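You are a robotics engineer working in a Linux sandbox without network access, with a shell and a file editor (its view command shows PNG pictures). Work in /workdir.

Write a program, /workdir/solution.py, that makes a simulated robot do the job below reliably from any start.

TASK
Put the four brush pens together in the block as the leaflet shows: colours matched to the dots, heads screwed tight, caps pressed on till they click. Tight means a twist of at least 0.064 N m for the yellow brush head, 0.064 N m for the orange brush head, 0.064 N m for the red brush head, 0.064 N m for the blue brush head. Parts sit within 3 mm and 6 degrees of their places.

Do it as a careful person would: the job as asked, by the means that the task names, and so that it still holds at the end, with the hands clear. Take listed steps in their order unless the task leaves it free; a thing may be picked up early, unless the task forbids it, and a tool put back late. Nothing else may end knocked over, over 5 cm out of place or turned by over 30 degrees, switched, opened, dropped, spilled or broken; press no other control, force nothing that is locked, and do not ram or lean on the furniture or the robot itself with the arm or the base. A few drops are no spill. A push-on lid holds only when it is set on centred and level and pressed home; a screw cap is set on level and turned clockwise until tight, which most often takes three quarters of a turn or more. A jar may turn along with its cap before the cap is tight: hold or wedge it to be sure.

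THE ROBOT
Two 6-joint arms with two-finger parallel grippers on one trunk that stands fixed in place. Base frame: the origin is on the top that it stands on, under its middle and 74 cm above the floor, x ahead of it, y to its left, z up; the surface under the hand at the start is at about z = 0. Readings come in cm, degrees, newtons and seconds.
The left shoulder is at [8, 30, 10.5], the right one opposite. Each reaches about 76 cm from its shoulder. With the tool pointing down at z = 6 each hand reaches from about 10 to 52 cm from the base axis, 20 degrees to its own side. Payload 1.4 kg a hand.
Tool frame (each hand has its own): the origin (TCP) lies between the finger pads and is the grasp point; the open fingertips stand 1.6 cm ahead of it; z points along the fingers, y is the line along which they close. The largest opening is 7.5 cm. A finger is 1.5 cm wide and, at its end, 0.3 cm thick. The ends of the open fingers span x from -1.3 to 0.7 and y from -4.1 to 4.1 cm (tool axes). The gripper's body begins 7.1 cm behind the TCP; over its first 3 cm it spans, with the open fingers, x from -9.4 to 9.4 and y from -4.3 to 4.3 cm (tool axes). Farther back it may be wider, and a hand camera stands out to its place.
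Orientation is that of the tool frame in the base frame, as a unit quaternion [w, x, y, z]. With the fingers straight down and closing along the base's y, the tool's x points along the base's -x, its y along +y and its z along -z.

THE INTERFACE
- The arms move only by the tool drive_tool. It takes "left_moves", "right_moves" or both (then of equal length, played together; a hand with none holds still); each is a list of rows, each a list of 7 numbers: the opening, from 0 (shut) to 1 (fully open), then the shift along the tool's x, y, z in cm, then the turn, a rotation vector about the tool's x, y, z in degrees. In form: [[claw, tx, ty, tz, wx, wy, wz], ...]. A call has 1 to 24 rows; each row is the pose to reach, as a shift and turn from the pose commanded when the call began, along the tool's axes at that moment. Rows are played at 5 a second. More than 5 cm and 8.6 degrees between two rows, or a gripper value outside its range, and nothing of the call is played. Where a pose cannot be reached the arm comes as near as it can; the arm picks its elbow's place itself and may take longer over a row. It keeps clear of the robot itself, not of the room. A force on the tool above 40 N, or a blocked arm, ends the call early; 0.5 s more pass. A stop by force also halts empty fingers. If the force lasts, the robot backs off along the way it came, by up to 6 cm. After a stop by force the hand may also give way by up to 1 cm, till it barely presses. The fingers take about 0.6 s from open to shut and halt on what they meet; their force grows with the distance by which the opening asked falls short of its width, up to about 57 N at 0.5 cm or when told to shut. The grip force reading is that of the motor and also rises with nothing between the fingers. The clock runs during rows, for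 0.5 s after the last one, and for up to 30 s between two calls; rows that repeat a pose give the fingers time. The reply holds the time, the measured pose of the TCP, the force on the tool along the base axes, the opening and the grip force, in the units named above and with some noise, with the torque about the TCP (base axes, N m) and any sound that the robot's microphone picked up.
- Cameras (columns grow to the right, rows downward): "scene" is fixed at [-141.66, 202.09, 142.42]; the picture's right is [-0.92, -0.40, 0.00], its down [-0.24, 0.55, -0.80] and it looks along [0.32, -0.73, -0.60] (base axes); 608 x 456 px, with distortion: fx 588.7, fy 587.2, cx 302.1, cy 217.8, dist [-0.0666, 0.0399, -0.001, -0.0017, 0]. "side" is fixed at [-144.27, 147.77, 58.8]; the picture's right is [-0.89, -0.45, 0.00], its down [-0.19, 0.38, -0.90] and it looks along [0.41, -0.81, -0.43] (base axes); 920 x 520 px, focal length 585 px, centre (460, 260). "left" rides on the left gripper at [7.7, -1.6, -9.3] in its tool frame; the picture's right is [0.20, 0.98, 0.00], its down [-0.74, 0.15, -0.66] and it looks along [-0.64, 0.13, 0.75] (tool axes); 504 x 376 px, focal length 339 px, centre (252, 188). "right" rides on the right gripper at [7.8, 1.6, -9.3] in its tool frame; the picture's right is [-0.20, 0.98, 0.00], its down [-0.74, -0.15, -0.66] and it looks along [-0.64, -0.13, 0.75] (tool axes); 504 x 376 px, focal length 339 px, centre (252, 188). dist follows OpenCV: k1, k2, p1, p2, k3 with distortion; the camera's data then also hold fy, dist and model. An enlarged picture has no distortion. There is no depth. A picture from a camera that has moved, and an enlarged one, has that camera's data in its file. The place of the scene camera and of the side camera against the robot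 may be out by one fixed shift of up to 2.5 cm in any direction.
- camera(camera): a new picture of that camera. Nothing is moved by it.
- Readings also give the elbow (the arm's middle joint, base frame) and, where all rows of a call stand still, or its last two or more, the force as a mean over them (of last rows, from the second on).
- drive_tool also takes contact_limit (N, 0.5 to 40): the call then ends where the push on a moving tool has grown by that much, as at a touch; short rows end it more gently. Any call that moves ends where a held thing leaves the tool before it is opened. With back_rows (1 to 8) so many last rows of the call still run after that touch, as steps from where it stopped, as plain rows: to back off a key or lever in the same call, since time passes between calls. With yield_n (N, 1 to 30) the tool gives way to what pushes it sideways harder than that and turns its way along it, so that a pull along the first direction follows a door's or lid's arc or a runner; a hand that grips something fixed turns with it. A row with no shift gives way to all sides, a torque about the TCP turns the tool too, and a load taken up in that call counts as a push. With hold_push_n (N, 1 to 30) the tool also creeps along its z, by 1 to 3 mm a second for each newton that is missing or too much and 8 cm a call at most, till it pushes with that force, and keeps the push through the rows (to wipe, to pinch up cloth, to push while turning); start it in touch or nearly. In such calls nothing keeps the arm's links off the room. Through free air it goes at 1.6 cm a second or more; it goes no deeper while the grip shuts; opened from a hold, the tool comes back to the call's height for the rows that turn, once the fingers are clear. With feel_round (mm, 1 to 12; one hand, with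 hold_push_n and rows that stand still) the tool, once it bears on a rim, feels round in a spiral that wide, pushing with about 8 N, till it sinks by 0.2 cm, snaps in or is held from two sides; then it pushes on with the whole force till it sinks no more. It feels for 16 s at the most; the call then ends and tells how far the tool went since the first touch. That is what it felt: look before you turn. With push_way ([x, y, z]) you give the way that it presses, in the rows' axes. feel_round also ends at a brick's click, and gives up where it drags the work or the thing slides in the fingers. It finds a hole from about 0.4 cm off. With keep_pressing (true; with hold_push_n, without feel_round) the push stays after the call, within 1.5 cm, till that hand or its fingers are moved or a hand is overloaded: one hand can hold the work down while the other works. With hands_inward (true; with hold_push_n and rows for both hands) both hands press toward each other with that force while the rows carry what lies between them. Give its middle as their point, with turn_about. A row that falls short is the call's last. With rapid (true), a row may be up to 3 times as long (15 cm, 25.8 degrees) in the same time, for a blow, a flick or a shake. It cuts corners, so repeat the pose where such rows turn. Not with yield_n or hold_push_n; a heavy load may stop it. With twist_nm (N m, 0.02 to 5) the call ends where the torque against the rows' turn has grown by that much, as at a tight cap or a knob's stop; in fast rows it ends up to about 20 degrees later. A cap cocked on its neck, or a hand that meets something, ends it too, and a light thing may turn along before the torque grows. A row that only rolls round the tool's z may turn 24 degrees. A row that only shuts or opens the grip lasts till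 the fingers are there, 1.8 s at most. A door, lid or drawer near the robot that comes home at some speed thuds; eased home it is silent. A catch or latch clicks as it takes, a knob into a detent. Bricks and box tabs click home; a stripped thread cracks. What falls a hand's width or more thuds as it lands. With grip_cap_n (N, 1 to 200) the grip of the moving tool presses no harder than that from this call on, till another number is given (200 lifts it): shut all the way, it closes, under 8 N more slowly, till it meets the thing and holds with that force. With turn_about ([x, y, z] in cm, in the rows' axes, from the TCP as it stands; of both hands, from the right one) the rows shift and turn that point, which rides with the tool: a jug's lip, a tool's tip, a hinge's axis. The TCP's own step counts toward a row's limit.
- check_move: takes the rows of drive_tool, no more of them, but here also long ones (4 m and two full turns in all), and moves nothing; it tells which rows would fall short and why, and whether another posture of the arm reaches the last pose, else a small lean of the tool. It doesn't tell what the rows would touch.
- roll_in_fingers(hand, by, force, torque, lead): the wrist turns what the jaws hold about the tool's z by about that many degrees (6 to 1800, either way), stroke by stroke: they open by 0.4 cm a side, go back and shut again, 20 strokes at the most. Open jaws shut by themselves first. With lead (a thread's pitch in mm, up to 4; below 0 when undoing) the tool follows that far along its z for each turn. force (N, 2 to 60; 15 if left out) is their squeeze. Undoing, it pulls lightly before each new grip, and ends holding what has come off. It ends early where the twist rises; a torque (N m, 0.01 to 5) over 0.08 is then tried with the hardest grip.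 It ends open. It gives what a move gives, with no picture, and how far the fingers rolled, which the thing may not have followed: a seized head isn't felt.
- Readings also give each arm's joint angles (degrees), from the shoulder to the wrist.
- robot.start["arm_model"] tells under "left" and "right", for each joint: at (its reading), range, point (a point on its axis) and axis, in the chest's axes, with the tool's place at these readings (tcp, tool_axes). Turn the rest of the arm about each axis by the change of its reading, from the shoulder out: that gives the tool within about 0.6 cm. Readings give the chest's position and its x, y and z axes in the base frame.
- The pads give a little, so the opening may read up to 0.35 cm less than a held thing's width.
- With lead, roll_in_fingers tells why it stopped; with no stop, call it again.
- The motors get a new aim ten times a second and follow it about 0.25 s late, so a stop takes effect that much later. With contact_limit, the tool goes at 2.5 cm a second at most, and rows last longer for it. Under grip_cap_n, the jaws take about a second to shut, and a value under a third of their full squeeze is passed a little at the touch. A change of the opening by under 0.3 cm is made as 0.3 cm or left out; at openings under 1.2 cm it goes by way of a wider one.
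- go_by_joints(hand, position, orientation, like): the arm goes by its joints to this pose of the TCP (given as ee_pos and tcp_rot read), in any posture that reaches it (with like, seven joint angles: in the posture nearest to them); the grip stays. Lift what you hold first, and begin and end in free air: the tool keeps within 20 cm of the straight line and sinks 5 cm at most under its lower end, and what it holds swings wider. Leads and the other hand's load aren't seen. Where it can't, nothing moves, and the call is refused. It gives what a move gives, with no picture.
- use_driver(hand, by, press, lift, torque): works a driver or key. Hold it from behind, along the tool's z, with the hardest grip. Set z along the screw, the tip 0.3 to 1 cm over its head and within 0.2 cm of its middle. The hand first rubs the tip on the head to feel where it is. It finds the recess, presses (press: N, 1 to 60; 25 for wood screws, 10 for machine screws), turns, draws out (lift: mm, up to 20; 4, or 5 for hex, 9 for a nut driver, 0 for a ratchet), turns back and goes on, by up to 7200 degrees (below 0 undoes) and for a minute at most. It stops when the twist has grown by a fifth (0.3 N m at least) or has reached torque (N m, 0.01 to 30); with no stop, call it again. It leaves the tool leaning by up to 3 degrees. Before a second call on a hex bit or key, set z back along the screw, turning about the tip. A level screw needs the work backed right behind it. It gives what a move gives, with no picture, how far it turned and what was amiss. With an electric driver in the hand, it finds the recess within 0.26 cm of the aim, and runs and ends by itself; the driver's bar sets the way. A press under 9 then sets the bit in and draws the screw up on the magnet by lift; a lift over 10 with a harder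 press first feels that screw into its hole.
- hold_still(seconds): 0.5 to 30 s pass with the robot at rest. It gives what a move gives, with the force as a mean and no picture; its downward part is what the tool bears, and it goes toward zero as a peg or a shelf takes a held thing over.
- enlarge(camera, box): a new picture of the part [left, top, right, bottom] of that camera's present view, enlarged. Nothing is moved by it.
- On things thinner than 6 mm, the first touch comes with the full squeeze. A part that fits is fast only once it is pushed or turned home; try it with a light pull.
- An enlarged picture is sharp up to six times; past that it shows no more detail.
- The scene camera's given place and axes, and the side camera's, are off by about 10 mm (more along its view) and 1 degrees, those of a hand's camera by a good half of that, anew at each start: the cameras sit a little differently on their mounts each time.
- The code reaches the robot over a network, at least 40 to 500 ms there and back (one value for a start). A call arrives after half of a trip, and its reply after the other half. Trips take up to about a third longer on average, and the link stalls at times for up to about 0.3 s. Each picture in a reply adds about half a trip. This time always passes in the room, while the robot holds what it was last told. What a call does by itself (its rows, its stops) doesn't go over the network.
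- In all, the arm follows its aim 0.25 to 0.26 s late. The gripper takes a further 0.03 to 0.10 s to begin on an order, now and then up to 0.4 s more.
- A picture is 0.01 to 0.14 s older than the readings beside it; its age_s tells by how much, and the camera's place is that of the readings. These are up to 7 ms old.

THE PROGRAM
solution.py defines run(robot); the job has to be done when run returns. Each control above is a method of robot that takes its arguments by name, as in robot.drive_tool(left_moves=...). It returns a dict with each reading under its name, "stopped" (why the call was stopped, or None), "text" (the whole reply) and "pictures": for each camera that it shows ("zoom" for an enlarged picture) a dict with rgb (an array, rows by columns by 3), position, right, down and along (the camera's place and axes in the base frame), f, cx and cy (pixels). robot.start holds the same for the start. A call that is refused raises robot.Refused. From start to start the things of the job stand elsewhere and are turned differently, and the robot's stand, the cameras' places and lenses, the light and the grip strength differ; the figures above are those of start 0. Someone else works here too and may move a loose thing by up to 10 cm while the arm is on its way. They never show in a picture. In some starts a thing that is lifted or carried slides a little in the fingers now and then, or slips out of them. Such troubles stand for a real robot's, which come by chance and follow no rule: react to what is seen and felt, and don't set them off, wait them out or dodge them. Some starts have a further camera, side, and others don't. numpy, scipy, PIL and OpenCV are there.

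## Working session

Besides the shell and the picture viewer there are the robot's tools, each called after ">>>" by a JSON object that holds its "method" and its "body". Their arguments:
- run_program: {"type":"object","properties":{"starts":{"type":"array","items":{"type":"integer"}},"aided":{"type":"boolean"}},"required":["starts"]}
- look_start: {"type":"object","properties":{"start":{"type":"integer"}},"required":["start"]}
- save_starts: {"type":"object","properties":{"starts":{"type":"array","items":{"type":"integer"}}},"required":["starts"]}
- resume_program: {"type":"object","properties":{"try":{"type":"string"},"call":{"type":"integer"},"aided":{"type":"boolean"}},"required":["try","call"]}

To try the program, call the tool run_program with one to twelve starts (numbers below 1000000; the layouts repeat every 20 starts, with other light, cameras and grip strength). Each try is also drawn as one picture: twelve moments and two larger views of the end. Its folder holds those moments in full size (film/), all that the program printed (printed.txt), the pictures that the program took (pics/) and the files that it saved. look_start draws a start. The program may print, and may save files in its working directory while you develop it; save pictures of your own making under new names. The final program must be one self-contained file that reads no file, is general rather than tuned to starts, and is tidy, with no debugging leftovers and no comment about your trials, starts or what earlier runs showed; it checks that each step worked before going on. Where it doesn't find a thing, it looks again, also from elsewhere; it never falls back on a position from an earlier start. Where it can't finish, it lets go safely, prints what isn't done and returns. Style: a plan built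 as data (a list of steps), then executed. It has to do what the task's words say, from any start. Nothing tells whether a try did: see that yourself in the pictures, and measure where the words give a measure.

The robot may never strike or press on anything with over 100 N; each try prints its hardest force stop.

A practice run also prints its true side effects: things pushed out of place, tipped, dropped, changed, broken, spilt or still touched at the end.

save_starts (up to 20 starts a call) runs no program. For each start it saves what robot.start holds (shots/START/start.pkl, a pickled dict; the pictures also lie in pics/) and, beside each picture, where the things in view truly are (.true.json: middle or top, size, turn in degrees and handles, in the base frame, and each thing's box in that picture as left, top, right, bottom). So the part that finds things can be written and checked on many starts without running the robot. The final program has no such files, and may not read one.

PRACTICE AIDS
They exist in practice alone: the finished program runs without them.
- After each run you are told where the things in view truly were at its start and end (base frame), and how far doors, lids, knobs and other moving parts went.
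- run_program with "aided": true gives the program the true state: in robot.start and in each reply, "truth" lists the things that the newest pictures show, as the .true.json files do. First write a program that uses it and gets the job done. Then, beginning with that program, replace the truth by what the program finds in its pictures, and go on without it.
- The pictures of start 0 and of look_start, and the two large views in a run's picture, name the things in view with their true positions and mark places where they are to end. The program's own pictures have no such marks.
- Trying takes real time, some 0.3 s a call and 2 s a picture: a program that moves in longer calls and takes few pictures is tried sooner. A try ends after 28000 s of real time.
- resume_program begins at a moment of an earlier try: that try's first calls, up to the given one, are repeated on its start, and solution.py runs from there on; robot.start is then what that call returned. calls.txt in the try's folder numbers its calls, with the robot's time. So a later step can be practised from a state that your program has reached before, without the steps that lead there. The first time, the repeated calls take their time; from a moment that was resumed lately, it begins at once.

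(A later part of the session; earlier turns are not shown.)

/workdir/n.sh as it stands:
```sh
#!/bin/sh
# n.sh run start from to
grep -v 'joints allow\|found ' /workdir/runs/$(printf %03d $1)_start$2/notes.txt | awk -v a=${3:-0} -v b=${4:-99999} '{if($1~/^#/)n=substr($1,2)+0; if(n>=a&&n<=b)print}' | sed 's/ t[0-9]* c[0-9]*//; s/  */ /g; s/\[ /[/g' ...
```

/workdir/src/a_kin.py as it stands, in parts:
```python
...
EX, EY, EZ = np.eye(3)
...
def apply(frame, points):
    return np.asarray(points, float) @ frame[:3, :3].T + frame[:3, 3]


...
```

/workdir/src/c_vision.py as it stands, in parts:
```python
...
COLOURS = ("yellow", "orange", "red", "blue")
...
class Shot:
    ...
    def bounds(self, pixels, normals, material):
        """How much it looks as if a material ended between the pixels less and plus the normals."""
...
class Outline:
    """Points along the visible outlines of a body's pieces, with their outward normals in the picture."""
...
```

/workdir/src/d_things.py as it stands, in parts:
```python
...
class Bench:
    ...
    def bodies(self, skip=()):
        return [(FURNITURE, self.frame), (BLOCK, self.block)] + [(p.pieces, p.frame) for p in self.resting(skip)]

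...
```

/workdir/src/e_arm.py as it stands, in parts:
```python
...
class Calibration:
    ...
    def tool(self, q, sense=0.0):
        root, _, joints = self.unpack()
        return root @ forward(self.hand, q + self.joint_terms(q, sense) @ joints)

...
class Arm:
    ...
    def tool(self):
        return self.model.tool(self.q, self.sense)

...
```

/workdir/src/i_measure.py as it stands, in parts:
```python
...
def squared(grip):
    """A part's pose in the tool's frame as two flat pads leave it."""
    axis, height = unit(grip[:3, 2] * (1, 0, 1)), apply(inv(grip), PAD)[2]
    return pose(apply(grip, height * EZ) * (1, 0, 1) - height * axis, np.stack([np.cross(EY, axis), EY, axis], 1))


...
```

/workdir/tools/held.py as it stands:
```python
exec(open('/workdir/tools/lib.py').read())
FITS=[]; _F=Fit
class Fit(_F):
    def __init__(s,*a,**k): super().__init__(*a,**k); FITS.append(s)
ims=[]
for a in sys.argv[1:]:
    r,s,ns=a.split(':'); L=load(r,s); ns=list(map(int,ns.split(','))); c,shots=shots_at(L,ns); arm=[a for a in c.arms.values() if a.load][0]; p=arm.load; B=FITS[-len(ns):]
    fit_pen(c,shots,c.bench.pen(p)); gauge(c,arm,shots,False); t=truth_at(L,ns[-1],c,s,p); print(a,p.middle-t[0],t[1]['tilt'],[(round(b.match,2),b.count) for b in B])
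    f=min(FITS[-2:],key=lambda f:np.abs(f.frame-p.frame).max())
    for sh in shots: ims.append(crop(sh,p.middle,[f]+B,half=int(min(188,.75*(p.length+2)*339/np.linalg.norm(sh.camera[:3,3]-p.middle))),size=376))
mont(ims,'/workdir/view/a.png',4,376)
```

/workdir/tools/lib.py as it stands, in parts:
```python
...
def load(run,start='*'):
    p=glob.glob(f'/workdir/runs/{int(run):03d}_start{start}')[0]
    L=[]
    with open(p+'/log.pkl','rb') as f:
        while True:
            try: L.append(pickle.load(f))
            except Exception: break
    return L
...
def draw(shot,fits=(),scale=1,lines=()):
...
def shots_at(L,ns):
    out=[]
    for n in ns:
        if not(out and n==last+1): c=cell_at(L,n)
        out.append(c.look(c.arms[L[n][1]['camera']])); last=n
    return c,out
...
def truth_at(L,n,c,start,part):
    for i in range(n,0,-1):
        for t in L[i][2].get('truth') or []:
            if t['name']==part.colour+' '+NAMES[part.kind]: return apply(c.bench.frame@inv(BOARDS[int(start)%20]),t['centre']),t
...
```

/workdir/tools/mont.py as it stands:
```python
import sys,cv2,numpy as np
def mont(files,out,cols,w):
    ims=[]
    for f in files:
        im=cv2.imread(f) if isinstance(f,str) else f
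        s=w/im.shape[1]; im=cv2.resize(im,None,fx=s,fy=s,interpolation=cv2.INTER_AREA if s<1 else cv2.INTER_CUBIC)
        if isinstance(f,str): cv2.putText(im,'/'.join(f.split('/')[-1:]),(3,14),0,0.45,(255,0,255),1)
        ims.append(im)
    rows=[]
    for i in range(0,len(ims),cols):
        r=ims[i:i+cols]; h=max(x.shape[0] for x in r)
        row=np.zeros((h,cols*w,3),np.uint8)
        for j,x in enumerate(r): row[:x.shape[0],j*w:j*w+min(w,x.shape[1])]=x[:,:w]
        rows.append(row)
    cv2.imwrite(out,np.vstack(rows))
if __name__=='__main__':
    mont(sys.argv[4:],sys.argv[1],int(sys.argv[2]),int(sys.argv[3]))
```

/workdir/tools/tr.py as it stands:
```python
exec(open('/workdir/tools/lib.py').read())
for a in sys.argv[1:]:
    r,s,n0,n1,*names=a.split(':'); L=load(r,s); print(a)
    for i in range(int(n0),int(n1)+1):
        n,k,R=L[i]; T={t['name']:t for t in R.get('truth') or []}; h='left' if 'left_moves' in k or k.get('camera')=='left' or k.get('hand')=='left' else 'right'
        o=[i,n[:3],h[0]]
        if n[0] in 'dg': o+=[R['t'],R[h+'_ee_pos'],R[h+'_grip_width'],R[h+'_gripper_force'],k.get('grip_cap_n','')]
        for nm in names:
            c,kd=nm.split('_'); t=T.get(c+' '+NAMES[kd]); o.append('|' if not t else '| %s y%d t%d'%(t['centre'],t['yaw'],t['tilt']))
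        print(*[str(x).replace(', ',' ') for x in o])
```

```bash
cd /workdir && ./n.sh 16 0 960 986; ./n.sh 16 0 1258 1283; python tools/tr.py 16:0:968:984:yellow_head:yellow_barrel 16:0:1268:1282:red_head:red_barrel
```

```text
#966 pen yellow barrel 0.80 130 [0.05 0.05 -0.05 -0.7 0.74 -0.07]
#966 gauge yellow head 0.62 96 0 [-0.08 0.01 -0.13 -0. -0.25 0. ]
#966 sureness 0.00
#966 line up yellow head err[0. 0.11 -0.02] tilt1 [0.06 0.41 0.16 -0.57 0.47 0.55] 0.00
#968 lower 2.70 [0.08 -0.17 0.18] [-0.4 -0.6 0.9] -1.50
#969 lower 2.40 [-0.06 -0.01 -0.09] [-1. -0.7 1.3] 0.90
#970 lower 2.10 [-0.06 0.05 -0.1 ] [-0.2 0.6 1.3] 1.30
#971 lower 1.80 [0.04 0.05 0.03] [-0.2 0.5 0.3] 1.30
#972 lower 1.50 [0.02 -0.04 0.06] [-0.2 -0.3 1.6] 1.30
#973 lower 1.20 [-0.05 -0.03 -0.05] [0.3 0.6 0.5] 1.30
#974 lower 0.90 [0.05 -0.03 0.07] [0.1 0.6 0.4] 1.30
#975 lower 0.60 [0.02 -0.1 0.02] [-0.6 0.8 1.3] 1.30
#976 lower 0.30 [0.05 -0.2 0.33] [-0.8 1.2 1.1] 1.30
#977 lower 0.00 [0.16 -0.3 0.6 ] [-0.6 0.5 2.7] 1.30
#979 pen yellow barrel 0.93 137 [0.06 -0.01 -0.07 1.03 0.45 -0.07]
#979 gauge yellow head 0.74 101 0 [0.03 0.02 0.03 0.13 0.12 0. ]
#979 sureness 0.00
#979 reached yellow head 0.22 0.64
#984 pen yellow barrel 0.89 108 [0.03 0.03 -0. -0.04 -0.12 -0.04]
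#986 measure failed yellow head 0.03 12
#1260 grip red head 2.09 [-0.32 -0.35 0.3 ] [-0. -0.01 -0.07] 75.00
#1266 pen red barrel 0.53 16 [-0. -0.01 -0. -0.04 -0.02 -0.02]
#1266 gauge red head 0.64 81 0 [-0.2 -0.02 -0.1 0.38 0.47 0. ]
#1266 sureness 0.00
#1266 line up red head err[0.23 -0.01 -0.14] tilt1 [0.13 -0.08 0.03 -0.76 -0.73 -0.1 ] 0.10
#1268 lower 2.70 [-0.04 -0.04 -0.08] [-0.4 1.8 1.2] -0.70
#1269 lower 2.40 [-0.03 0.01 0.14] [0.4 -0.9 0.3] 1.20
#1270 lower 2.10 [-0.01 0.04 0.08] [-0.5 -1. 0.5] 0.30
#1271 lower 1.80 [0.05 0.15 -0.15] [0.5 -1.9 0.5] 0.50
#1272 lower 1.50 [-0. 0.11 -0. ] [0.3 -0.2 0.8] 0.50
#1273 lower 1.20 [0.01 0.02 -0.01] [0.2 -0.7 0.3] 0.50
#1274 lower 0.90 [-0.05 -0.02 -0.1 ] [-0.2 0.7 0. ] 0.50
#1275 lower 0.60 [-0.04 -0. -0.05] [-0.6 -1.7 -0.5] 0.50
#1276 lower 0.30 [-0.02 -0.04 0.1 ] [0.6 -1. 1.5] 0.50
#1277 lower 0.20 [-0. -0. 0.19] [0.7 -1. 3.2] 0.50
#1278 pen red barrel 0.00 0 [0. 0.01 0. -0.15 0.02 0. ]
#1278 gauge red head 0.64 81 0 [-0.02 -0.04 0.06 0.15 0.97 -0. ]
#1278 sureness 0.00
#1278 reached red head 0.07 0.48
#1280 TEXT drive_tool heard: thud, thud, thud, thud
#1282 pen red barrel 0.44 16 [0.01 -0. 0. 0.06 0.01 -0.01]
#1283 measure failed red head 0.03 8
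16:0:968:984:yellow_head:yellow_barrel
968 dri l 1624.5 [30.95 5.77 15.49] 2.09 21.8  | [31.7 5.5 15.8] y49 t0 | [31.5 5.7 6.4] y-175 t0
969 dri l 1625.7 [30.8 5.9 14.92] 2.09 22.5  | [31.5 5.7 15.2] y49 t1 | [31.5 5.7 6.4] y-175 t0
970 dri l 1626.8 [30.78 5.94 14.61] 2.09 22.0  | [31.6 5.7 14.9] y49 t1 | [31.5 5.7 6.4] y-175 t0
971 dri l 1627.8 [30.85 5.92 14.44] 2.09 21.6  | [31.6 5.7 14.8] y49 t1 | [31.5 5.7 6.4] y-175 t0
972 dri l 1628.8 [30.81 5.8 14.17] 2.09 22.1  | [31.7 5.7 14.5] y49 t1 | [31.5 5.7 6.4] y-175 t0
973 dri l 1629.9 [30.73 5.81 13.76] 2.09 22.4  | [31.6 5.7 14.1] y49 t1 | [31.5 5.7 6.4] y-175 t0
974 dri l 1630.9 [30.83 5.82 13.58] 2.09 22.6  | [31.6 5.6 13.9] y49 t0 | [31.5 5.7 6.4] y-175 t0
975 dri l 1632.0 [30.79 5.75 13.23] 2.09 22.5  | [31.6 5.6 13.6] y49 t0 | [31.5 5.7 6.4] y-175 t0
976 dri l 1633.0 [30.81 5.67 13.23] 2.09 22.2  | [31.7 5.6 13.6] y49 t1 | [31.5 5.6 6.4] y-175 t1
977 dri l 1634.0 [30.9 5.6 13.2] 2.09 22.1  | [31.7 5.5 13.6] y49 t1 | [31.5 5.6 6.4] y-175 t1
978 cam l | [31.7 5.5 13.6] y49 t1 | [31.5 5.6 6.4] y-175 t1
979 cam r | [31.7 5.5 13.6] y49 t1 | [31.5 5.6 6.4] y-175 t1
980 dri l 1635.8 [30.89 5.73 13.42] 2.09 21.9  | [31.7 5.5 13.7] y49 t1 | [31.5 5.6 6.4] y-175 t0
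981 dri l 1637.3 [30.84 5.8 13.43] 3.81 0.0 200.0 | [25.5 15.3 2.0] y-110 t90 | [31.5 5.7 6.4] y-175 t0
982 dri l 1638.9 [29.05 7.2 14.11] 3.81 0.0  | [25.5 15.3 2.0] y-110 t90 | [31.5 5.7 6.4] y-175 t0
983 cam l | [25.5 15.3 2.0] y-110 t90 | [31.5 5.7 6.4] y-175 t0
984 cam r | [25.5 15.3 2.0] y-110 t90 | [31.5 5.7 6.4] y-175 t0
16:0:1268:1282:red_head:red_barrel
1268 dri r 2174.3 [31.6 -5.01 15.16] 2.09 21.8  | [32.2 -5.5 15.7] y137 t1 | [32.3 -5.5 6.4] y-175 t0
1269 dri r 2175.3 [31.61 -4.95 15.08] 2.09 22.4  | [32.2 -5.5 15.7] y137 t1 | [32.3 -5.5 6.4] y-175 t0
1270 dri r 2176.6 [31.62 -4.92 14.72] 2.09 22.2  | [32.2 -5.4 15.3] y137 t1 | [32.3 -5.5 6.4] y-175 t0
1271 dri r 2177.9 [31.67 -4.8 14.19] 2.09 22.1  | [32.2 -5.3 14.8] y137 t1 | [32.3 -5.5 6.4] y-175 t0
1272 dri r 2178.9 [31.62 -4.83 14.04] 2.09 22.0  | [32.2 -5.4 14.6] y137 t1 | [32.3 -5.5 6.4] y-175 t0
1273 dri r 2180.0 [31.64 -4.9 13.73] 2.09 21.8  | [32.2 -5.4 14.3] y137 t1 | [32.3 -5.5 6.4] y-175 t0
1274 dri r 2181.0 [31.56 -4.98 13.34] 2.09 22.2  | [32.1 -5.5 13.9] y137 t1 | [32.3 -5.5 6.4] y-175 t0
1275 dri r 2182.1 [31.57 -4.96 13.09] 2.09 22.4  | [32.1 -5.5 13.7] y137 t1 | [32.3 -5.5 6.4] y-175 t0
1276 dri r 2183.1 [31.59 -4.99 12.94] 2.09 22.3  | [32.1 -5.5 13.6] y137 t1 | [32.4 -5.5 6.4] y-175 t0
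1277 dri r 2184.1 [31.59 -4.94 12.93] 2.09 22.1  | [32.2 -5.5 13.6] y137 t1 | [32.4 -5.5 6.4] y-175 t0
1278 cam r | [32.2 -5.5 13.6] y137 t1 | [32.4 -5.5 6.4] y-175 t0
1279 dri r 2185.5 [31.68 -4.83 13.11] 2.09 22.0  | [32.2 -5.3 13.7] y137 t1 | [32.4 -5.5 6.4] y-175 t0
1280 dri r 2187.0 [31.68 -4.96 12.98] 3.78 0.0 200.0 | [56.9 -63.9 1.0] y88 t101 | [32.4 -5.5 6.4] y-175 t0
1281 dri r 2188.6 [29.1 -3.6 13.8] 3.78 0.0  | [56.5 -63.6 1.0] y82 t90 | [32.4 -5.5 6.4] y-175 t0
1282 cam r | [56.5 -63.6 1.0] y82 t90 | [32.4 -5.5 6.4] y-175 t0
```

```bash
cd /workdir && cat > /tmp/rel.py <<'E'
exec(open('/workdir/tools/lib.py').read())
import re
for d in sorted(glob.glob('/workdir/runs/01[0-6]_start*')):
    if not os.path.exists(d+'/notes.txt'): continue
    ev=[(int(m[1]),m[2],m[3]) for l in open(d+'/notes.txt') for m in [re.match(r'#(\d+) .*reached (\w+) head (.*)',l)] if m]
    if not ev: continue
    r,s=re.findall(r'(\d+)_start(\d+)',d)[0]; L=load(r,s)
    for n,c,x in ev:
        o=[]
        for i in range(n-4,min(n+4,len(L))):
            nm,k,R=L[i]
            if nm!='drive_tool': continue
            h='left' if 'left_moves' in k else 'right'; T={t['name']:t for t in R.get('truth') or []}
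            a,b=T.get(c+' brush head'),T.get(c+' pen barrel')
            if a and b:
                e=np.array(a['centre'])-b['centre']-[0,0,6.6]; o.append('%s(%.1f %.1f %.1f y%d t%d/%d F%.1f)'%('O' if R[h+'_grip_width']>3 else '',*e,a['yaw'],a['tilt'],b['tilt'],R[h+'_wrist_force'][2]))
            if R[h+'_grip_width']>3: break
        print(r,s,n,c,x,*o[-4:])
E
python /tmp/rel.py
```

```text
013 1 33 orange 0.69 [ 0.11 -0.25  0.78] (0.0 -0.1 0.6 y54 t0/0 F1.2) (0.1 -0.3 0.6 y54 t1/0 F2.4) (0.1 -0.3 0.6 y54 t2/2 F3.4) (0.1 -0.1 2.7 y54 t0/0 F-2.1)
013 1 50 orange 0.58 [ 0.11 -0.05  0.66] (0.1 0.0 0.6 y54 t1/1 F1.2) (0.1 0.0 0.6 y54 t1/2 F1.7) (0.1 0.0 0.7 y54 t1/0 F-1.7) O(0.0 0.0 0.3 y53 t0/0 F-0.5)
016 0 561 blue 0.16 0.48 (0.0 0.1 0.6 y94 t0/0 F1.3) (-0.1 0.1 0.6 y95 t1/1 F1.8) (0.0 0.1 0.8 y95 t1/0 F0.2) O(0.0 0.0 0.3 y70 t0/0 F-0.5)
016 0 618 orange 0.20 0.62 (0.1 -0.1 0.6 y20 t1/1 F1.8) (0.2 -0.2 0.6 y20 t2/1 F3.5) (0.0 -0.1 0.7 y20 t0/0 F-1.6) O(0.0 0.0 0.3 y-7 t0/0 F-0.1)
016 0 979 yellow 0.22 0.64 (0.2 0.0 0.6 y49 t1/1 F1.1) (0.2 -0.1 0.6 y49 t1/1 F2.7) (0.2 -0.1 0.7 y49 t1/0 F-2.6) O(-6.0 9.6 -11.0 y-110 t90/0 F-1.2)
016 0 1056 yellow 0.13 0.61 (0.0 -0.1 0.6 y-161 t1/1 F1.9) (-0.1 -0.2 0.6 y-161 t2/2 F3.3) (-0.1 -0.1 0.7 y-161 t1/0 F-1.8) O(0.0 0.0 0.3 y-151 t0/0 F-1.8)
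016 0 1278 red 0.07 0.48 (-0.3 0.0 0.6 y137 t1/0 F1.5) (-0.2 0.0 0.6 y137 t1/0 F3.2) (-0.2 0.2 0.7 y137 t1/0 F0.1) O(24.5 -58.4 -12.0 y88 t101/0 F-1.0)
016 5 679 blue 0.08 0.48 (-0.1 -0.1 0.5 y141 t1/0 F2.1) (-0.1 -0.1 0.5 y142 t1/1 F3.3) (-0.1 0.1 0.6 y142 t1/0 F-0.5) O(0.0 0.0 0.3 y140 t0/0 F-1.1)
016 5 716 orange 0.16 0.68 (-0.1 -0.2 0.6 y139 t0/1 F2.9) (0.0 -0.1 0.6 y139 t1/1 F4.2) (0.0 -0.2 0.7 y139 t1/0 F-0.7) O(20.5 29.2 -12.0 y-69 t95/0 F-0.2)
016 5 867 orange 0.20 0.64 (-0.1 -0.2 0.6 y-161 t1/1 F1.4) (0.0 -0.2 0.6 y-161 t1/2 F4.4) (-0.1 -0.2 0.7 y-161 t1/0 F-0.7) O(0.0 0.0 0.3 y-157 t0/0 F-0.8)
016 5 1020 yellow 0.24 0.61 (0.2 -0.1 0.6 y12 t1/1 F2.3) (0.3 -0.1 0.6 y12 t0/1 F2.6) (0.2 -0.1 0.8 y12 t0/0 F-2.0) O(0.0 0.0 0.3 y9 t0/0 F-1.1)
016 5 1213 red 0.05 0.34 (0.0 -0.2 0.6 y84 t1/2 F2.9) (0.1 0.0 0.3 y84 t1/1 F5.2) (0.0 -0.1 0.4 y84 t1/1 F-1.7) O(0.0 0.0 0.3 y84 t0/0 F0.4)
016 6 710 blue 0.08 0.69 (0.0 0.0 0.6 y48 t1/2 F2.5) (0.1 -0.1 0.6 y48 t2/3 F3.2) (0.1 -0.1 0.6 y48 t1/0 F-1.5) O(0.0 0.0 0.3 y62 t0/0 F-1.6)
016 6 826 red 0.12 0.65 (0.1 -0.2 0.6 y47 t1/1 F2.2) (0.2 -0.3 0.6 y47 t1/2 F2.0) (0.2 -0.3 0.8 y47 t1/0 F-2.6) O(-10.1 15.1 -11.1 y-157 t90/0 F-1.8)
016 6 879 red 0.05 0.50 (-0.2 0.0 0.6 y-168 t1/0 F1.3) (-0.2 -0.1 0.6 y-168 t2/1 F2.2) (-0.2 0.0 0.9 y-169 t2/0 F-0.1) O(0.0 0.0 0.3 y-170 t0/0 F-0.6)
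016 6 936 yellow 0.31 0.58 (-0.2 0.0 0.6 y122 t1/0 F1.1) (-0.2 0.0 0.6 y122 t1/0 F0.9) (-0.2 0.0 0.6 y122 t1/0 F-0.2) O(0.0 0.0 0.3 y106 t0/0 F-1.6)
016 6 1927 orange 0.22 0.50 (-0.1 -0.1 0.7 y106 t1/0 F1.4) (-0.1 -0.1 0.6 y106 t1/1 F2.0) (-0.1 -0.1 0.7 y106 t0/0 F-0.5) O(0.0 0.0 0.3 y106 t0/0 F-0.3)
016 7 611 blue 0.03 0.37 (0.0 0.1 0.3 y36 t1/1 F2.2) (0.0 0.0 0.3 y36 t1/1 F2.9) (0.1 0.1 0.3 y36 t1/1 F-2.7) O(0.0 0.0 0.3 y36 t0/0 F-0.6)
016 7 755 red 0.06 0.59 (0.4 0.0 0.6 y56 t1/2 F1.3) (0.5 -0.1 0.6 y56 t1/2 F3.4) (0.3 -0.1 0.7 y56 t1/1 F-1.5) O(0.0 0.0 0.3 y60 t0/0 F-1.5)
016 7 1819 orange 0.22 0.63 (0.1 -0.1 0.6 y55 t1/1 F1.7) (0.1 -0.2 0.6 y55 t2/2 F2.0) (0.1 -0.2 0.8 y55 t1/0 F-0.7) O(0.0 0.0 0.3 y117 t0/0 F-1.4)
016 7 1962 yellow 0.10 0.65 (0.0 0.0 0.6 y105 t1/1 F0.9) (0.0 -0.1 0.6 y105 t1/1 F2.3) (0.0 0.0 0.9 y105 t1/0 F-2.0) O(0.0 0.0 0.3 y102 t0/0 F0.8)
```

```bash
cd /workdir && sed -n '60,200p' tools/lib.py; for s in 0 5 6 7; do echo == $s; grep 'line up' runs/016_start$s/notes.txt | sed 's/ t[0-9]* c[0-9]*//; s/  */ /g; s/\[ /[/g; s/line up //' | python -c "
import sys,re
o=[]
for l in sys.stdin:
    m=re.match(r'#(\d+) (\w+) (\w+) err\[(.*?)\]',l)
    e=[float(x) for x in m[4].split()]
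    o.append('%s%s%s(%.1f %.1f %.1f)'%(m[1],m[2][0],m[3][:3],*e))
print(' '.join(o))"; done
```

```text
    return pose(t['centre'],R)@pose([0,0,-LENGTH[kind]/2])
def moves(L,h):
    cmd=reading_pose(L[0][2],h); out=[]
    for i,(n,k,r) in enumerate(L):
        if n=='go_by_joints' and k['hand']==h: w,x,y,z=k['orientation']; cmd=pose(k['position'],Rotation.from_quat([x,y,z,w]).as_matrix())
        if n=='drive_tool' and h+'_moves' in k:
            P=np.array([cmd]+[cmd@nudge(np.array(x[1:])*np.repeat([1,DEG],3)) for x in k[h+'_moves']]); cmd=P[-1]
            out.append((i,solve(h,P)[0],solve(h,reading_pose(r,h))[0],r,k))
            if r['stopped']: cmd=reading_pose(r,h)
    return out
exec(open('/workdir/exp/dev.py').read())
class Fake:
    def __init__(s,L,n):
        s.L,s.n=L,n; s.start=pickle.load(open('/workdir/shots/0/start.pkl','rb'))
    def camera(s,camera,**k):
        r=s.L[s.n][2]; s.n+=1; [rgb_of(p) for p in r['pictures'].values()]; return r
    enlarge=camera
def cell_at(L,n): return put_state(Cell(Fake(L,n)),L[n][2]['state'])
def shots_at(L,ns):
    out=[]
    for n in ns:
        if not(out and n==last+1): c=cell_at(L,n)
        out.append(c.look(c.arms[L[n][1]['camera']])); last=n
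    return c,out
BOARDS=pickle.load(open('/workdir/exp/boards.pkl','rb'))
def truth_at(L,n,c,start,part):
    for i in range(n,0,-1):
        for t in L[i][2].get('truth') or []:
            if t['name']==part.colour+' '+NAMES[part.kind]: return apply(c.bench.frame@inv(BOARDS[int(start)%20]),t['centre']),t
def crop(shot,point,fits=(),half=60,size=360,lines=()):
    k=size/2/half; im=draw(shot,fits,k,lines); u,v=(shot.project(point)+.5)*k
    return cv2.getRectSubPix(im,(size,size),(float(u),float(v)))
== 0
60bbar(0.1 -0.0 0.0) 98rbar(0.0 0.0 0.1) 137obar(0.1 0.1 0.1) 160obar(0.0 0.1 0.1) 184obar(0.0 0.1 0.0) 224ybar(0.1 0.0 0.0) 267ycar(-0.0 0.1 -0.1) 341ocar(0.0 0.0 -0.1) 413rcar(-0.0 -0.0 -0.0) 478bcar(0.1 -0.1 -0.1) 549bhea(0.0 -0.0 -0.0) 605ohea(-0.0 0.1 0.0) 966yhea(0.0 0.1 -0.0) 1043yhea(-0.1 0.1 -0.0) 1266rhea(0.2 -0.0 -0.1) 1476ycap(-0.0 -0.0 0.2) 1526ocap(-0.1 -0.1 0.0) 1596bcap(0.0 -0.0 0.1)
== 5
59bbar(0.0 -0.0 0.0) 97rbar(0.1 0.0 0.1) 100rbar(0.2 0.0 -0.3) 112rbar(0.1 -0.0 -0.4) 115rbar(0.1 0.1 -0.4) 147rbar(-0.2 0.0 -0.5) 150rbar(0.1 -0.0 -0.5) 190obar(0.0 -0.0 0.1) 213obar(-0.1 -0.0 -0.7) 216obar(0.0 -0.1 0.1) 219obar(0.0 0.0 0.1) 257ybar(0.1 -0.0 0.1) 297ycar(0.0 0.1 -0.0) 369ocar(0.0 0.1 -0.0) 381ocar(0.1 0.1 0.0) 462rcar(0.0 0.0 0.0) 533bcar(-0.1 -0.0 0.0) 667bhea(0.1 0.0 -0.0) 703ohea(0.0 0.0 0.1) 854ohea(-0.1 -0.2 0.1) 1007yhea(-0.0 0.1 0.1) 1200rhea(0.1 -0.0 0.1) 1322ycap(0.1 -0.1 0.1) 1390ocap(-0.1 0.1 0.3) 1441rcap(-0.0 -0.0 0.0) 1534bcap(0.0 -0.1 0.1)
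== 6
60bbar(0.1 -0.1 0.0) 100rbar(0.3 0.1 0.0) 103rbar(0.3 0.1 -0.3) 130rbar(-0.2 -0.0 -0.5) 133rbar(0.3 0.1 -0.4) 166rbar(0.3 0.1 -0.5) 259rbar(0.1 -0.1 0.0) 306obar(-0.1 0.0 0.1) 344ybar(0.1 0.1 -0.0) 384ycar(-0.1 -0.1 -0.0) 458ocar(-0.0 0.1 -0.0) 526rcar(-0.1 0.0 -0.0) 597bcar(-0.1 -0.1 -0.0) 609bcar(-0.1 0.0 -0.0) 621bcar(-0.1 0.0 -0.0) 697bhea(-0.0 -0.1 0.1) 813rhea(-0.0 -0.0 0.0) 867rhea(0.0 0.0 -0.1) 925yhea(-0.0 -0.1 -0.1) 1916ohea(-0.0 -0.1 -0.1) 2032ycap(-0.1 0.0 0.1) 2105ocap(0.1 0.1 0.0) 2174rcap(-0.1 -0.0 0.1) 2185rcap(-0.1 0.0 0.1) 2278bcap(-0.1 0.0 -0.0) 2281bcap(-0.0 -0.0 -0.0)
== 7
60bbar(0.0 0.0 0.1) 101rbar(0.5 0.1 -0.3) 104rbar(0.1 0.0 -0.3) 107rbar(0.1 0.1 -0.4) 120rbar(0.1 -0.0 -0.4) 138rbar(0.1 0.0 0.0) 177obar(0.1 -0.0 0.0) 217ybar(0.1 0.0 0.0) 256ycar(-0.0 -0.0 0.1) 329ocar(-0.0 0.0 -0.0) 409rcar(-0.1 -0.0 -0.0) 476bcar(0.0 -0.0 -0.0) 488bcar(-0.0 -0.0 -0.0) 500bcar(-0.1 -0.0 -0.1) 598bhea(0.0 -0.0 0.0) 742rhea(-0.0 -0.0 -0.0) 1806ohea(-0.0 0.1 0.0) 1949yhea(-0.2 -0.0 0.1) 2190ycap(-0.1 0.1 0.4) 2253ocap(0.0 -0.1 0.3) 2255ocap(0.1 -0.0 0.3) 2269ocap(0.1 -0.0 0.2) 2283ocap(0.1 -0.0 0.3) 2297ocap(0.1 -0.1 0.3) 2314ocap(0.1 -0.1 0.2) 2328ocap(0.1 -0.0 0.3) 2342ocap(0.1 0.0 0.3) 2356ocap(0.1 0.0 0.3) 2391ocap(-0.1 -0.0 -0.0) 2547rcap(-0.1 0.0 0.0) 2565rcap(-0.1 -0.0 0.1) 2583rcap(-0.1 -0.0 0.0) 2601rcap(0.0 0.1 0.0) 2623rcap(-0.0 0.1 -0.0) 2641rcap(-0.1 -0.0 0.1) 2659rcap(0.0 0.0 0.0) 2798bcap(0.1 -0.1 -0.1)
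```

```bash
cd /workdir && python tools/held.py 16:5:99,100 16:5:212,213 16:7:100,101 16:6:99,100
```

```text
gauge red barrel 0.46 97 0 [ 0.37  0.14 -0.32  1.09 -3.65  0.  ]
16:5:99,100 [ 0.16 -0.   -0.35] 6 [(0.96, 330), (0.96, 301)]
gauge orange barrel 0.71 135 0 [ 0.25 -0.03  0.23 -0.39 -1.72  0.  ]
16:5:212,213 [-0.08 -0.04 -0.71] 1 [(0.95, 287), (0.93, 284)]
gauge red barrel 0.48 105 0 [  1.38   0.29  -0.23   2.36 -10.18   0.  ]
16:7:100,101 [ 0.46  0.1  -0.33] 1 [(0.98, 291), (0.96, 294)]
gauge red barrel 0.47 93 0 [ 0.97  0.11  0.05  0.46 -6.14  0.  ]
16:6:99,100 [0.33 0.06 0.01] 1 [(0.97, 287), (0.99, 329)]
```

View /workdir/view/a.png

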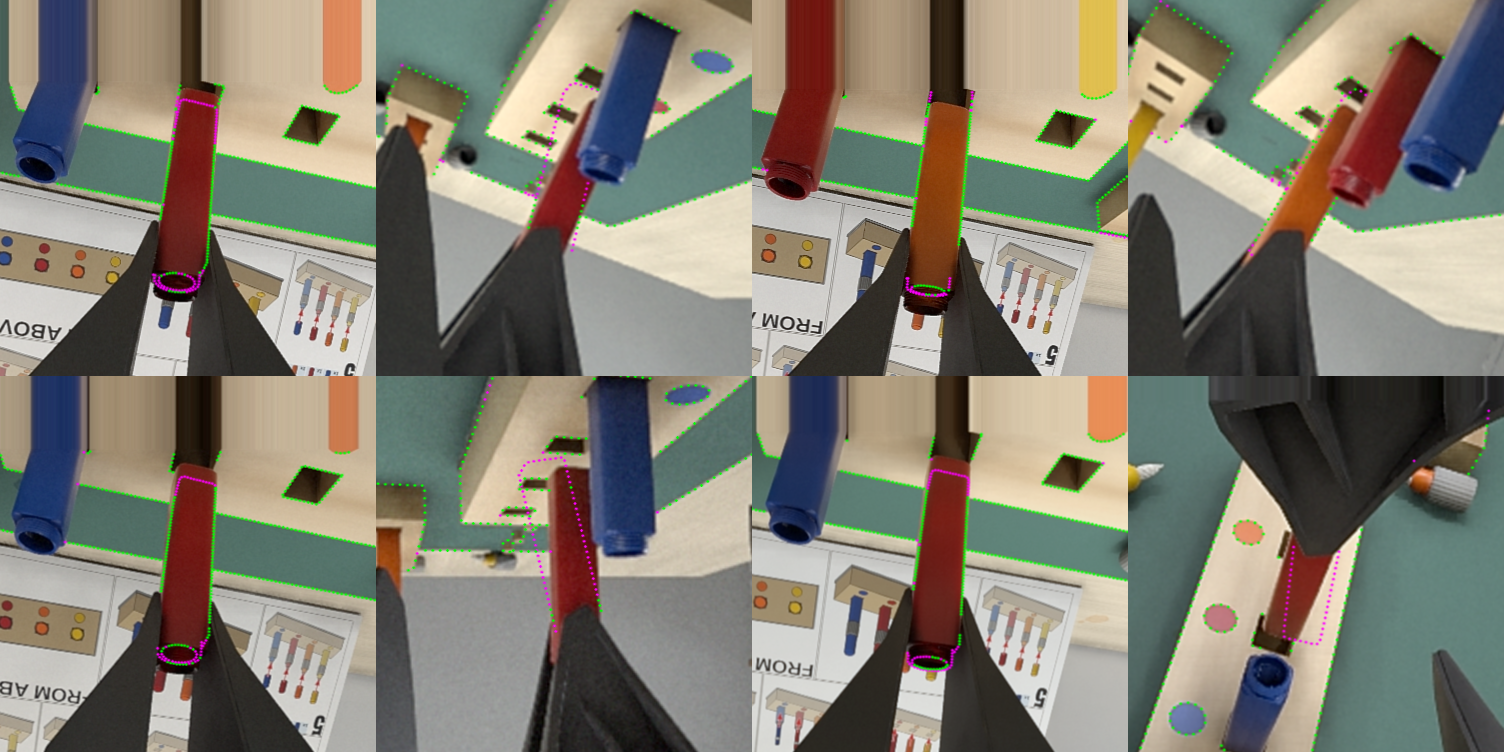

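```bash
cd /workdir && cat > /tmp/g.py <<'E'
exec(open('/workdir/tools/lib.py').read())
ims=[]
for s,ns in ((7,[100,101]),(5,[212,213])):
    L=load(16,s); c,shots=shots_at(L,ns); arm=[a for a in c.arms.values() if a.load][0]; p=arm.load
    guess=arm.tool@squared(arm.grip); t=truth_at(L,ns[-1],c,s,p); print(apply(guess,4.3*EZ)-t[0])
    for sh in shots:
        l=Outline(sh,p.pieces,guess,c.bench.bodies(),4.5)
        b=sh.bounds(l.pixels,3*l.normals,l.material); print(len(l),[(i,(l.piece==i).sum(),b[l.piece==i].mean().round(2)) for i in set(l.piece)])
        ims.append(draw(sh,[],1,[l]))
        ims.append(np.repeat((sh.maps[...,COLOURS.index(p.colour)].astype(np.float32)*255).astype(np.uint8)[...,None],3,2))
mont(ims,'/workdir/view/a.png',4,376)
E
python /tmp/g.py
```

```text
[-0.18  0.04 -0.03]
104 [(0, 74, 0.4), (1, 14, 0.15), (2, 16, 0.18)]
32 [(0, 32, 0.59)]
[-0.22 -0.03 -0.92]
98 [(0, 66, 0.86), (1, 16, 0.65), (2, 16, 0.05)]
27 [(0, 27, 0.92)]
```

View /workdir/view/a.png

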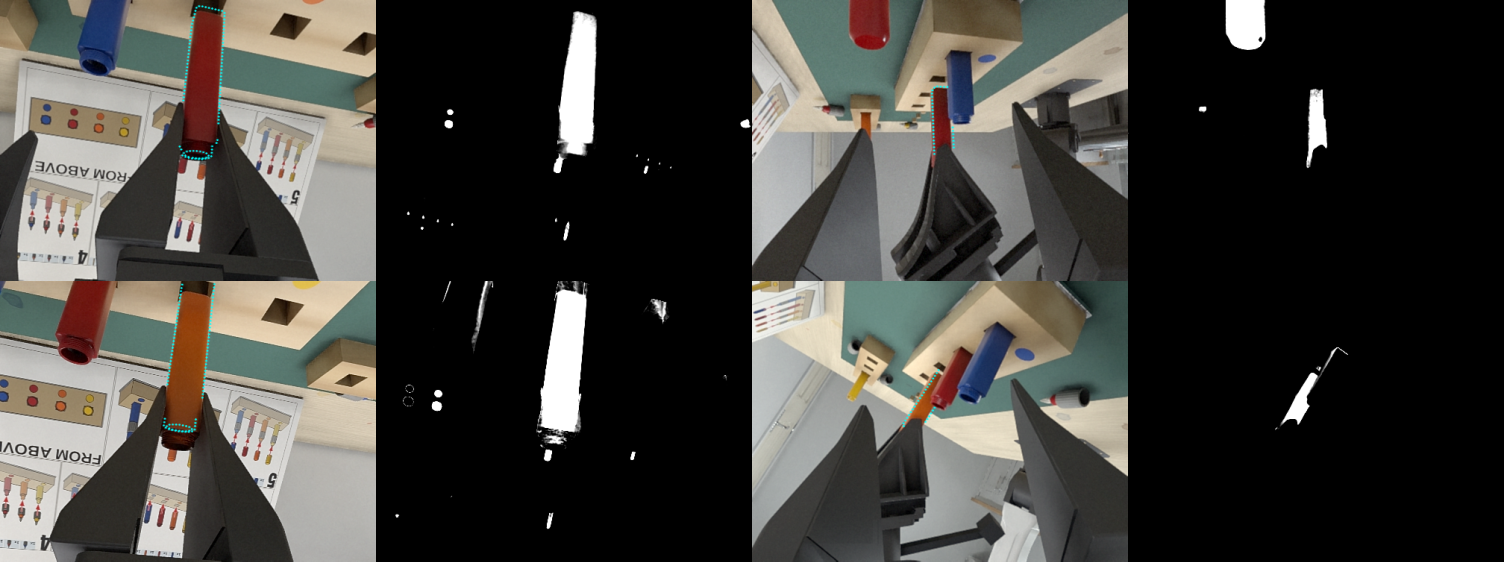

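```bash
cd /workdir && ./n.sh 16 5 186 240 | grep -v 'sureness\|lower [345]'; ./n.sh 16 0 137 162 | grep -v 'sureness\|lower [345]'
```

```text
#190 gauge orange barrel 0.80 160 0 [0.12 0.05 0.12 -0.02 -0.57 0. ]
#190 line up orange barrel err[0.01 -0.03 0.06] tilt0 [-0.03 -0.09 -0.26 -0.08 0.53 0.01] 0.00
#195 lower 2.80 [0. 0.02 0.03] [0.1 -0.2 0. ] 0.30
#196 lower 2.50 [0.07 0.01 -0. ] [0.7 -0.3 0.9] 0.30
#197 lower 2.20 [0.07 0.05 0.05] [0.9 -0.9 1.1] 0.30
#198 lower 2.00 [0.09 0.07 0.07] [-0.3 0.6 1.2] 0.30
#200 gauge orange barrel 0.72 108 0 [-0.35 -0.05 -0.61 -0.39 2.56 0. ]
#200 reached orange barrel 0.30 1.44
#202 push [0.07 0.03 1.69] 0.32 -0.40 [1.4 -0.6 0.7] 1.72
#203 push [0.08 0.04 1.12] 0.57 0.30 [0.3 0.1 1.4] 1.72
#204 push [0.06 0.05 0.8 ] 0.32 0.11 [1.9 0.5 1.9] 1.72
#205 push [0.07 0.04 0.53] 0.27 0.40 [0.5 0.2 0.5] 1.72
#206 push [0.07 0.06 0.2 ] 0.33 0.11 [0.8 -0.9 0.8] 1.72
#207 push [0.09 0.06 0.13] 0.07 1.94 [0.5 0.6 1.2] 1.72
#210 gauge orange barrel 0.67 76 0 [-0.23 0. -0.4 -0.34 2.17 -0. ]
#213 gauge orange barrel 0.71 135 0 [0.25 -0.03 0.23 -0.39 -1.72 0. ]
#213 line up orange barrel err[-0.08 -0.04 -0.71] tilt1 [0.38 0.07 0.93 0.35 -3.21 -0.14] 0.00
#216 gauge orange barrel 0.86 173 1 [0.28 0.05 0.82 -0.11 -2.97 0. ]
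#216 line up orange barrel err[0.02 -0.06 0.07] tilt2 [-0.34 -0.07 -0.76 -0.02 2.63 -0.13] 0.00
#219 gauge orange barrel 0.81 157 0 [-0.03 0.04 -0. 0.11 -0.16 0. ]
#219 line up orange barrel err[0.01 0.02 0.09] tilt1 [0.11 -0.04 0.01 -0.2 -0.03 -0.17] 0.00
#224 lower 2.80 [-0.03 0.06 -0.05] [1.2 0.1 0.5] 0.50
#225 lower 2.50 [-0.02 -0.05 0.01] [0.1 0.1 0.2] 0.50
#226 lower 2.20 [-0. 0. 0.05] [-0.2 0. 0.1] 0.50
#227 lower 2.00 [0.03 -0.01 0.02] [0.7 -0.2 1.7] 0.50
#229 gauge orange barrel 0.70 105 0 [-0.28 0.03 -0.33 -0.49 3.06 0. ]
#229 reached orange barrel 0.28 1.68
#231 push [-0.01 -0.04 1.71] 0.31 -0.19 [1.1 -0.5 0.3] 1.72
#232 push [0.02 0.02 0.89] 0.82 -2.09 [0.8 -0.8 1. ] 1.72
#233 push [-0.01 -0.03 0.55] 0.34 -2.48 [1. 0.3 1.4] 1.72
#234 push [0.06 0.01 0.32] 0.23 -1.82 [-0.9 0.2 0.8] 1.72
#235 push [-0.01 0. 0.14] 0.18 -1.44 [0.7 0. 0.6] 1.72
#238 gauge orange barrel 0.66 77 0 [0.11 0.13 -0.24 0.02 -2.48 -0. ]
#137 gauge orange barrel 0.87 198 0 [-0.01 0.03 0.06 -0.55 -0.22 -0. ]
#137 line up orange barrel err[0.08 0.06 0.1 ] tilt1 [0.01 -0.08 0. 0.28 -0.13 -0.06] 0.00
#142 lower 2.80 [-0.06 0.01 0.02] [1.6 -1. 0. ] 0.10
#143 lower 2.50 [-0.04 -0.04 0.03] [1.1 -1. 0.5] 0.10
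#144 lower 2.20 [0.02 -0.01 0.03] [0.3 0.9 0. ] 0.10
#145 lower 2.00 [0.02 -0.03 0.03] [1.2 0.5 1.5] 0.10
#147 gauge orange barrel 0.85 154 0 [0.02 -0.02 -0.68 -0.62 0.23 0. ]
#147 reached orange barrel 0.05 1.31
#149 push [0.02 -0.07 1.91] 0.10 0.91 [0. 0.1 1.1] 1.74
#150 push [0.02 0.02 1.62] 0.29 0.10 [1. 1. 0.1] 1.74
#151 push [0.03 0. 0.99] 0.63 -0.37 [0.2 0.5 0.6] 1.74
#152 push [0.05 -0.06 0.69] 0.30 -0.37 [0.5 0.1 0.9] 1.74
#153 push [0.06 -0.06 0.39] 0.30 -0.36 [0.1 1.1 0.1] 1.74
#154 push [0.03 -0.05 0.03] 0.36 -0.97 [-0.3 0.6 1.7] 1.74
#157 gauge orange barrel 0.78 105 0 [0.05 -0.02 0.03 -0.41 -0.29 0. ]
#160 gauge orange barrel 0.87 199 1 [-0.05 0. 0.6 -0.54 0.2 -0. ]
#160 line up orange barrel err[0.04 0.06 0.08] tilt1 [0.06 0.03 0.22 -0.07 -0.64 -0.3 ] 0.00
```

```bash
cd /workdir && ./n.sh 16 6 597 680 | grep -v 'sureness\|lower [9]\|lower 8.[3-9]'| cut -c1-110; grep -h 'placed .* \(barrel\|cartridge\)' runs/016_start*/notes.txt | sed 's/ t[0-9]* c[0-9]*//; s/  */ /g; s/\[ /[/g; s/placed //' | awk '{print $3,$6,$(NF-2),$(NF-1)}' | tr '\n' ';'
```

```text
#597 pen blue barrel 0.84 66 [-0.06 -0.02 -0.05 0.17 -0.19 -0.03]
#597 gauge blue cartridge 0.87 230 0 [-0.02 -0.01 0.12 -0.14 1. 0. ]
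#597 line up blue cartridge err[-0.08 -0.05 -0.02] tilt1 [0.01 0.05 -0.13 -0.16 -0.83 0.01] 0.90
#602 lower 8.00 [-0.09 0.16 0.01] [1.5 1.3 1.2] 0.70
#603 lower 7.70 [0.04 0.38 0.2 ] [0.8 0.7 4.6] 0.70
#604 lower 7.30 [0.11 0.47 0.53] [0.1 0.4 8.7] 0.70
#606 pen blue barrel 0.82 63 [-0. 0.03 -0.02 -1.56 0.61 -0.02]
#606 gauge blue cartridge 0.83 201 0 [-0.05 -0.02 0.14 0.03 0.36 -0. ]
#606 reached blue cartridge 0.20 7.95
#609 pen blue barrel 0.86 74 [-0.05 -0.02 -0.04 0.13 -0.15 -0.02]
#609 gauge blue cartridge 0.86 230 0 [-0.04 -0.01 -0.05 0.21 -0.05 -0. ]
#609 line up blue cartridge err[-0.05 0.01 -0.04] tilt0 [-0.04 -0.36 -0.09 -0.48 -0.2 -0.65] 1.00
#614 lower 8.00 [-0. 0.19 0.14] [-0.1 0.8 0.2] 1.10
#615 lower 7.70 [0.15 0.34 0.3 ] [1. 1.1 5.4] 1.10
#616 lower 7.30 [0.16 0.6 0.6 ] [0.2 -0.5 9.3] 1.10
#618 pen blue barrel 0.81 59 [0. 0.03 -0.03 -1.53 0.44 -0.01]
#618 gauge blue cartridge 0.83 205 0 [-0.19 0.07 0.08 0.45 1.57 -0. ]
#618 reached blue cartridge 0.28 7.98
#621 pen blue barrel 0.84 65 [-0.06 -0.01 -0.04 0.18 -0.21 -0.03]
#621 gauge blue cartridge 0.84 225 0 [0.01 0.17 -0.06 0.64 0.02 -0. ]
#621 line up blue cartridge err[-0.06 0. -0.01] tilt1 [0.06 -0.29 -0.23 -0.79 -1.34 0.3 ] 1.00
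#626 lower 8.00 [-0.01 -0.04 -0. ] [0.9 1. 1.2] 1.60
#627 lower 7.70 [0.03 0.09 0.08] [1. 0.1 4. ] 1.60
#628 lower 7.30 [0.08 0.19 0.31] [0.6 0.6 4.2] 1.60
#630 pen blue barrel 0.83 62 [0.01 0.03 -0.02 -1.03 0.65 -0.03]
#630 gauge blue cartridge 0.83 196 0 [-0.08 0.03 -0.03 0.22 0.39 -0. ]
#630 reached blue cartridge 0.03 7.59
#632 push [-0.05 0.07 7.41] 0.17 5.28 [2.4 1. 5.1] 1.05
#633 push [-0.16 -0.04 6.99] 0.42 4.63 [1.6 1.6 5.4] 1.05
#634 push [-0.16 0.06 6.21] 0.79 4.76 [1.6 1.3 4.7] 1.05
#635 push [-0.1 0.05 5.46] 0.75 5.17 [2.3 0.6 5.2] 1.05
#636 push [-0.11 -0. 4.69] 0.77 5.42 [1.3 1. 4.7] 1.05
#637 push [-0.08 -0.06 3.94] 0.75 5.84 [2.7 0.9 4.8] 1.05
#638 push [-0.05 -0.09 3.17] 0.77 6.08 [1.6 1.5 5.4] 1.05
#639 push [-0.08 -0.07 2.24] 0.93 5.00 [1.6 -0.1 4. ] 1.05
#640 push [-0.05 -0.05 2.11] 0.13 6.39 [0.1 -0.7 4.8] 1.05
#641 push [-0.09 -0.03 1.75] 0.36 5.57 [1.1 -0.1 4.3] 1.05
#642 push [-0.13 -0. 1.54] 0.20 6.38 [0.6 0.8 5.2] 1.05
#643 push [-0.1 -0.05 1.13] 0.42 5.41 [1. 0.3 4.8] 1.05
#646 pen blue barrel 0.69 107 [0.01 0.03 0.04 0.24 -0.52 -0.04]
#646 gauge blue cartridge 0.55 28 0 [-0.17 -0.04 0.07 -0.09 0.26 -0. ]
#650 pen blue barrel 0.67 80 [0.02 0.02 -0. 0.07 -0.08 -0.02]
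#652 placed blue cartridge err[-0.05 -0.07 0.04] tilt0 0.82 182 [0.06 1.14 0.44]
#652 press blue cartridge right 15 1.84 0.56
#656 lower 2.04 [0.03 0. -0.25] [1.8 2.1 0.6] 2.70
#657 lower 1.74 [-0.02 -0.02 -0.04] [1.8 2.1 1. ] 0.60
#658 lower 1.44 [0.1 0. 0.15] [0.1 1.1 0. ] 1.00
#659 lower 1.14 [0.08 0.02 0.1 ] [2.7 2.6 1.1] 0.00
#660 lower 0.84 [0.07 0.08 0.23] [1.7 2.1 5.4] 0.00
#661 push [0.02 0.02 0.95] 0.12 6.86 [1.3 2.1 4.8] 0.00
#662 push [-0.07 -0.06 0.6 ] 0.35 4.90 [2.1 1.2 4.1] 0.00
#663 push [-0.03 -0.04 0.38] 0.22 6.38 [0.9 0.3 3.2] 0.00
#664 push [-0.07 -0.01 0.01] 0.37 5.05 [2.6 2.1 5.3] 0.00
#665 push [-0.03 0.03 -0.03] 0.04 8.80 [2.7 1.5 7.6] 0.00
#666 push [0.01 0.04 -0.06] 0.03 11.61 [0.2 -1.9 3.6] 0.00
#667 push [-0.08 -0.05 -0.1 ] 0.04 14.11 [1. 0.1 9.2] 0.00
#668 push [-0.13 -0.06 -0.13] 0.03 16.05 [-0.7 -1. 8. ] 0.00
#675 pen blue barrel 0.78 94 [0.02 0.02 -0.02 0.08 -0.11 0.03]
#677 placed blue cartridge err[0.03 -0.03 0.04] tilt0 0.88 82 [0.02 0.05 0.02]
#677 STATE
#677 STEP blue head None
barrel -0.02] [0.06 -0.02;barrel -0.04] [0.04 -0.04;barrel -0.06] [0.06 -0.06;barrel -0.07] [0.03 -0.07;cartridge 0.06] [0.04 1.05;cartridge 0.11] [0.08 0.11;cartridge 0.05] [0.04 0.04;cartridge 0.14] [0.09 0.16;cartridge 0.01] [0.02 0.02;barrel -0.02] [0.04 -0.02;barrel -0.03] -0.03 1.5;barrel -0.02] [0.06 -0.02;barrel -0.02] [0.12 -0.02;cartridge -0. [0.11 0.98;cartridge 0.1 [0.04 0.08;cartridge -0.01] [0.06 0.9;cartridge 0.03] [0.01 0.05;cartridge 0.05] [0.13 0.06;cartridge 0.05] [0.02 0.04;barrel -0.01] [0.02 -0.01;barrel -0.02] [0.04 -0.02;barrel -0.02] -0.02 0.6;barrel -0.04] [0.04 -0.04;cartridge 0.05] 1.06 0.3;cartridge 0.03] [0.02 0.04;cartridge 0.16] [0.12 0.17;cartridge 0.07] [0.02 0.06;cartridge 0.04] [0.06 1.14;cartridge 0.04] [0.02 0.05;barrel -0.04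] -0.04 0.3;barrel -0.04] [0.08 -0.04;barrel -0.07] [0.17 -0.07;barrel -0.02] [0.24 -0.02;cartridge 0.05] [0.04 0.84;cartridge 0.05] [0.08 0.05;cartridge 0.02] [0.08 1.03;cartridge 0.07] 0.07 0.2;cartridge 0.05] 0.06 0.4;cartridge 0.06] 0.97 0.3;cartridge 0.06] [0.03 0.05;
```

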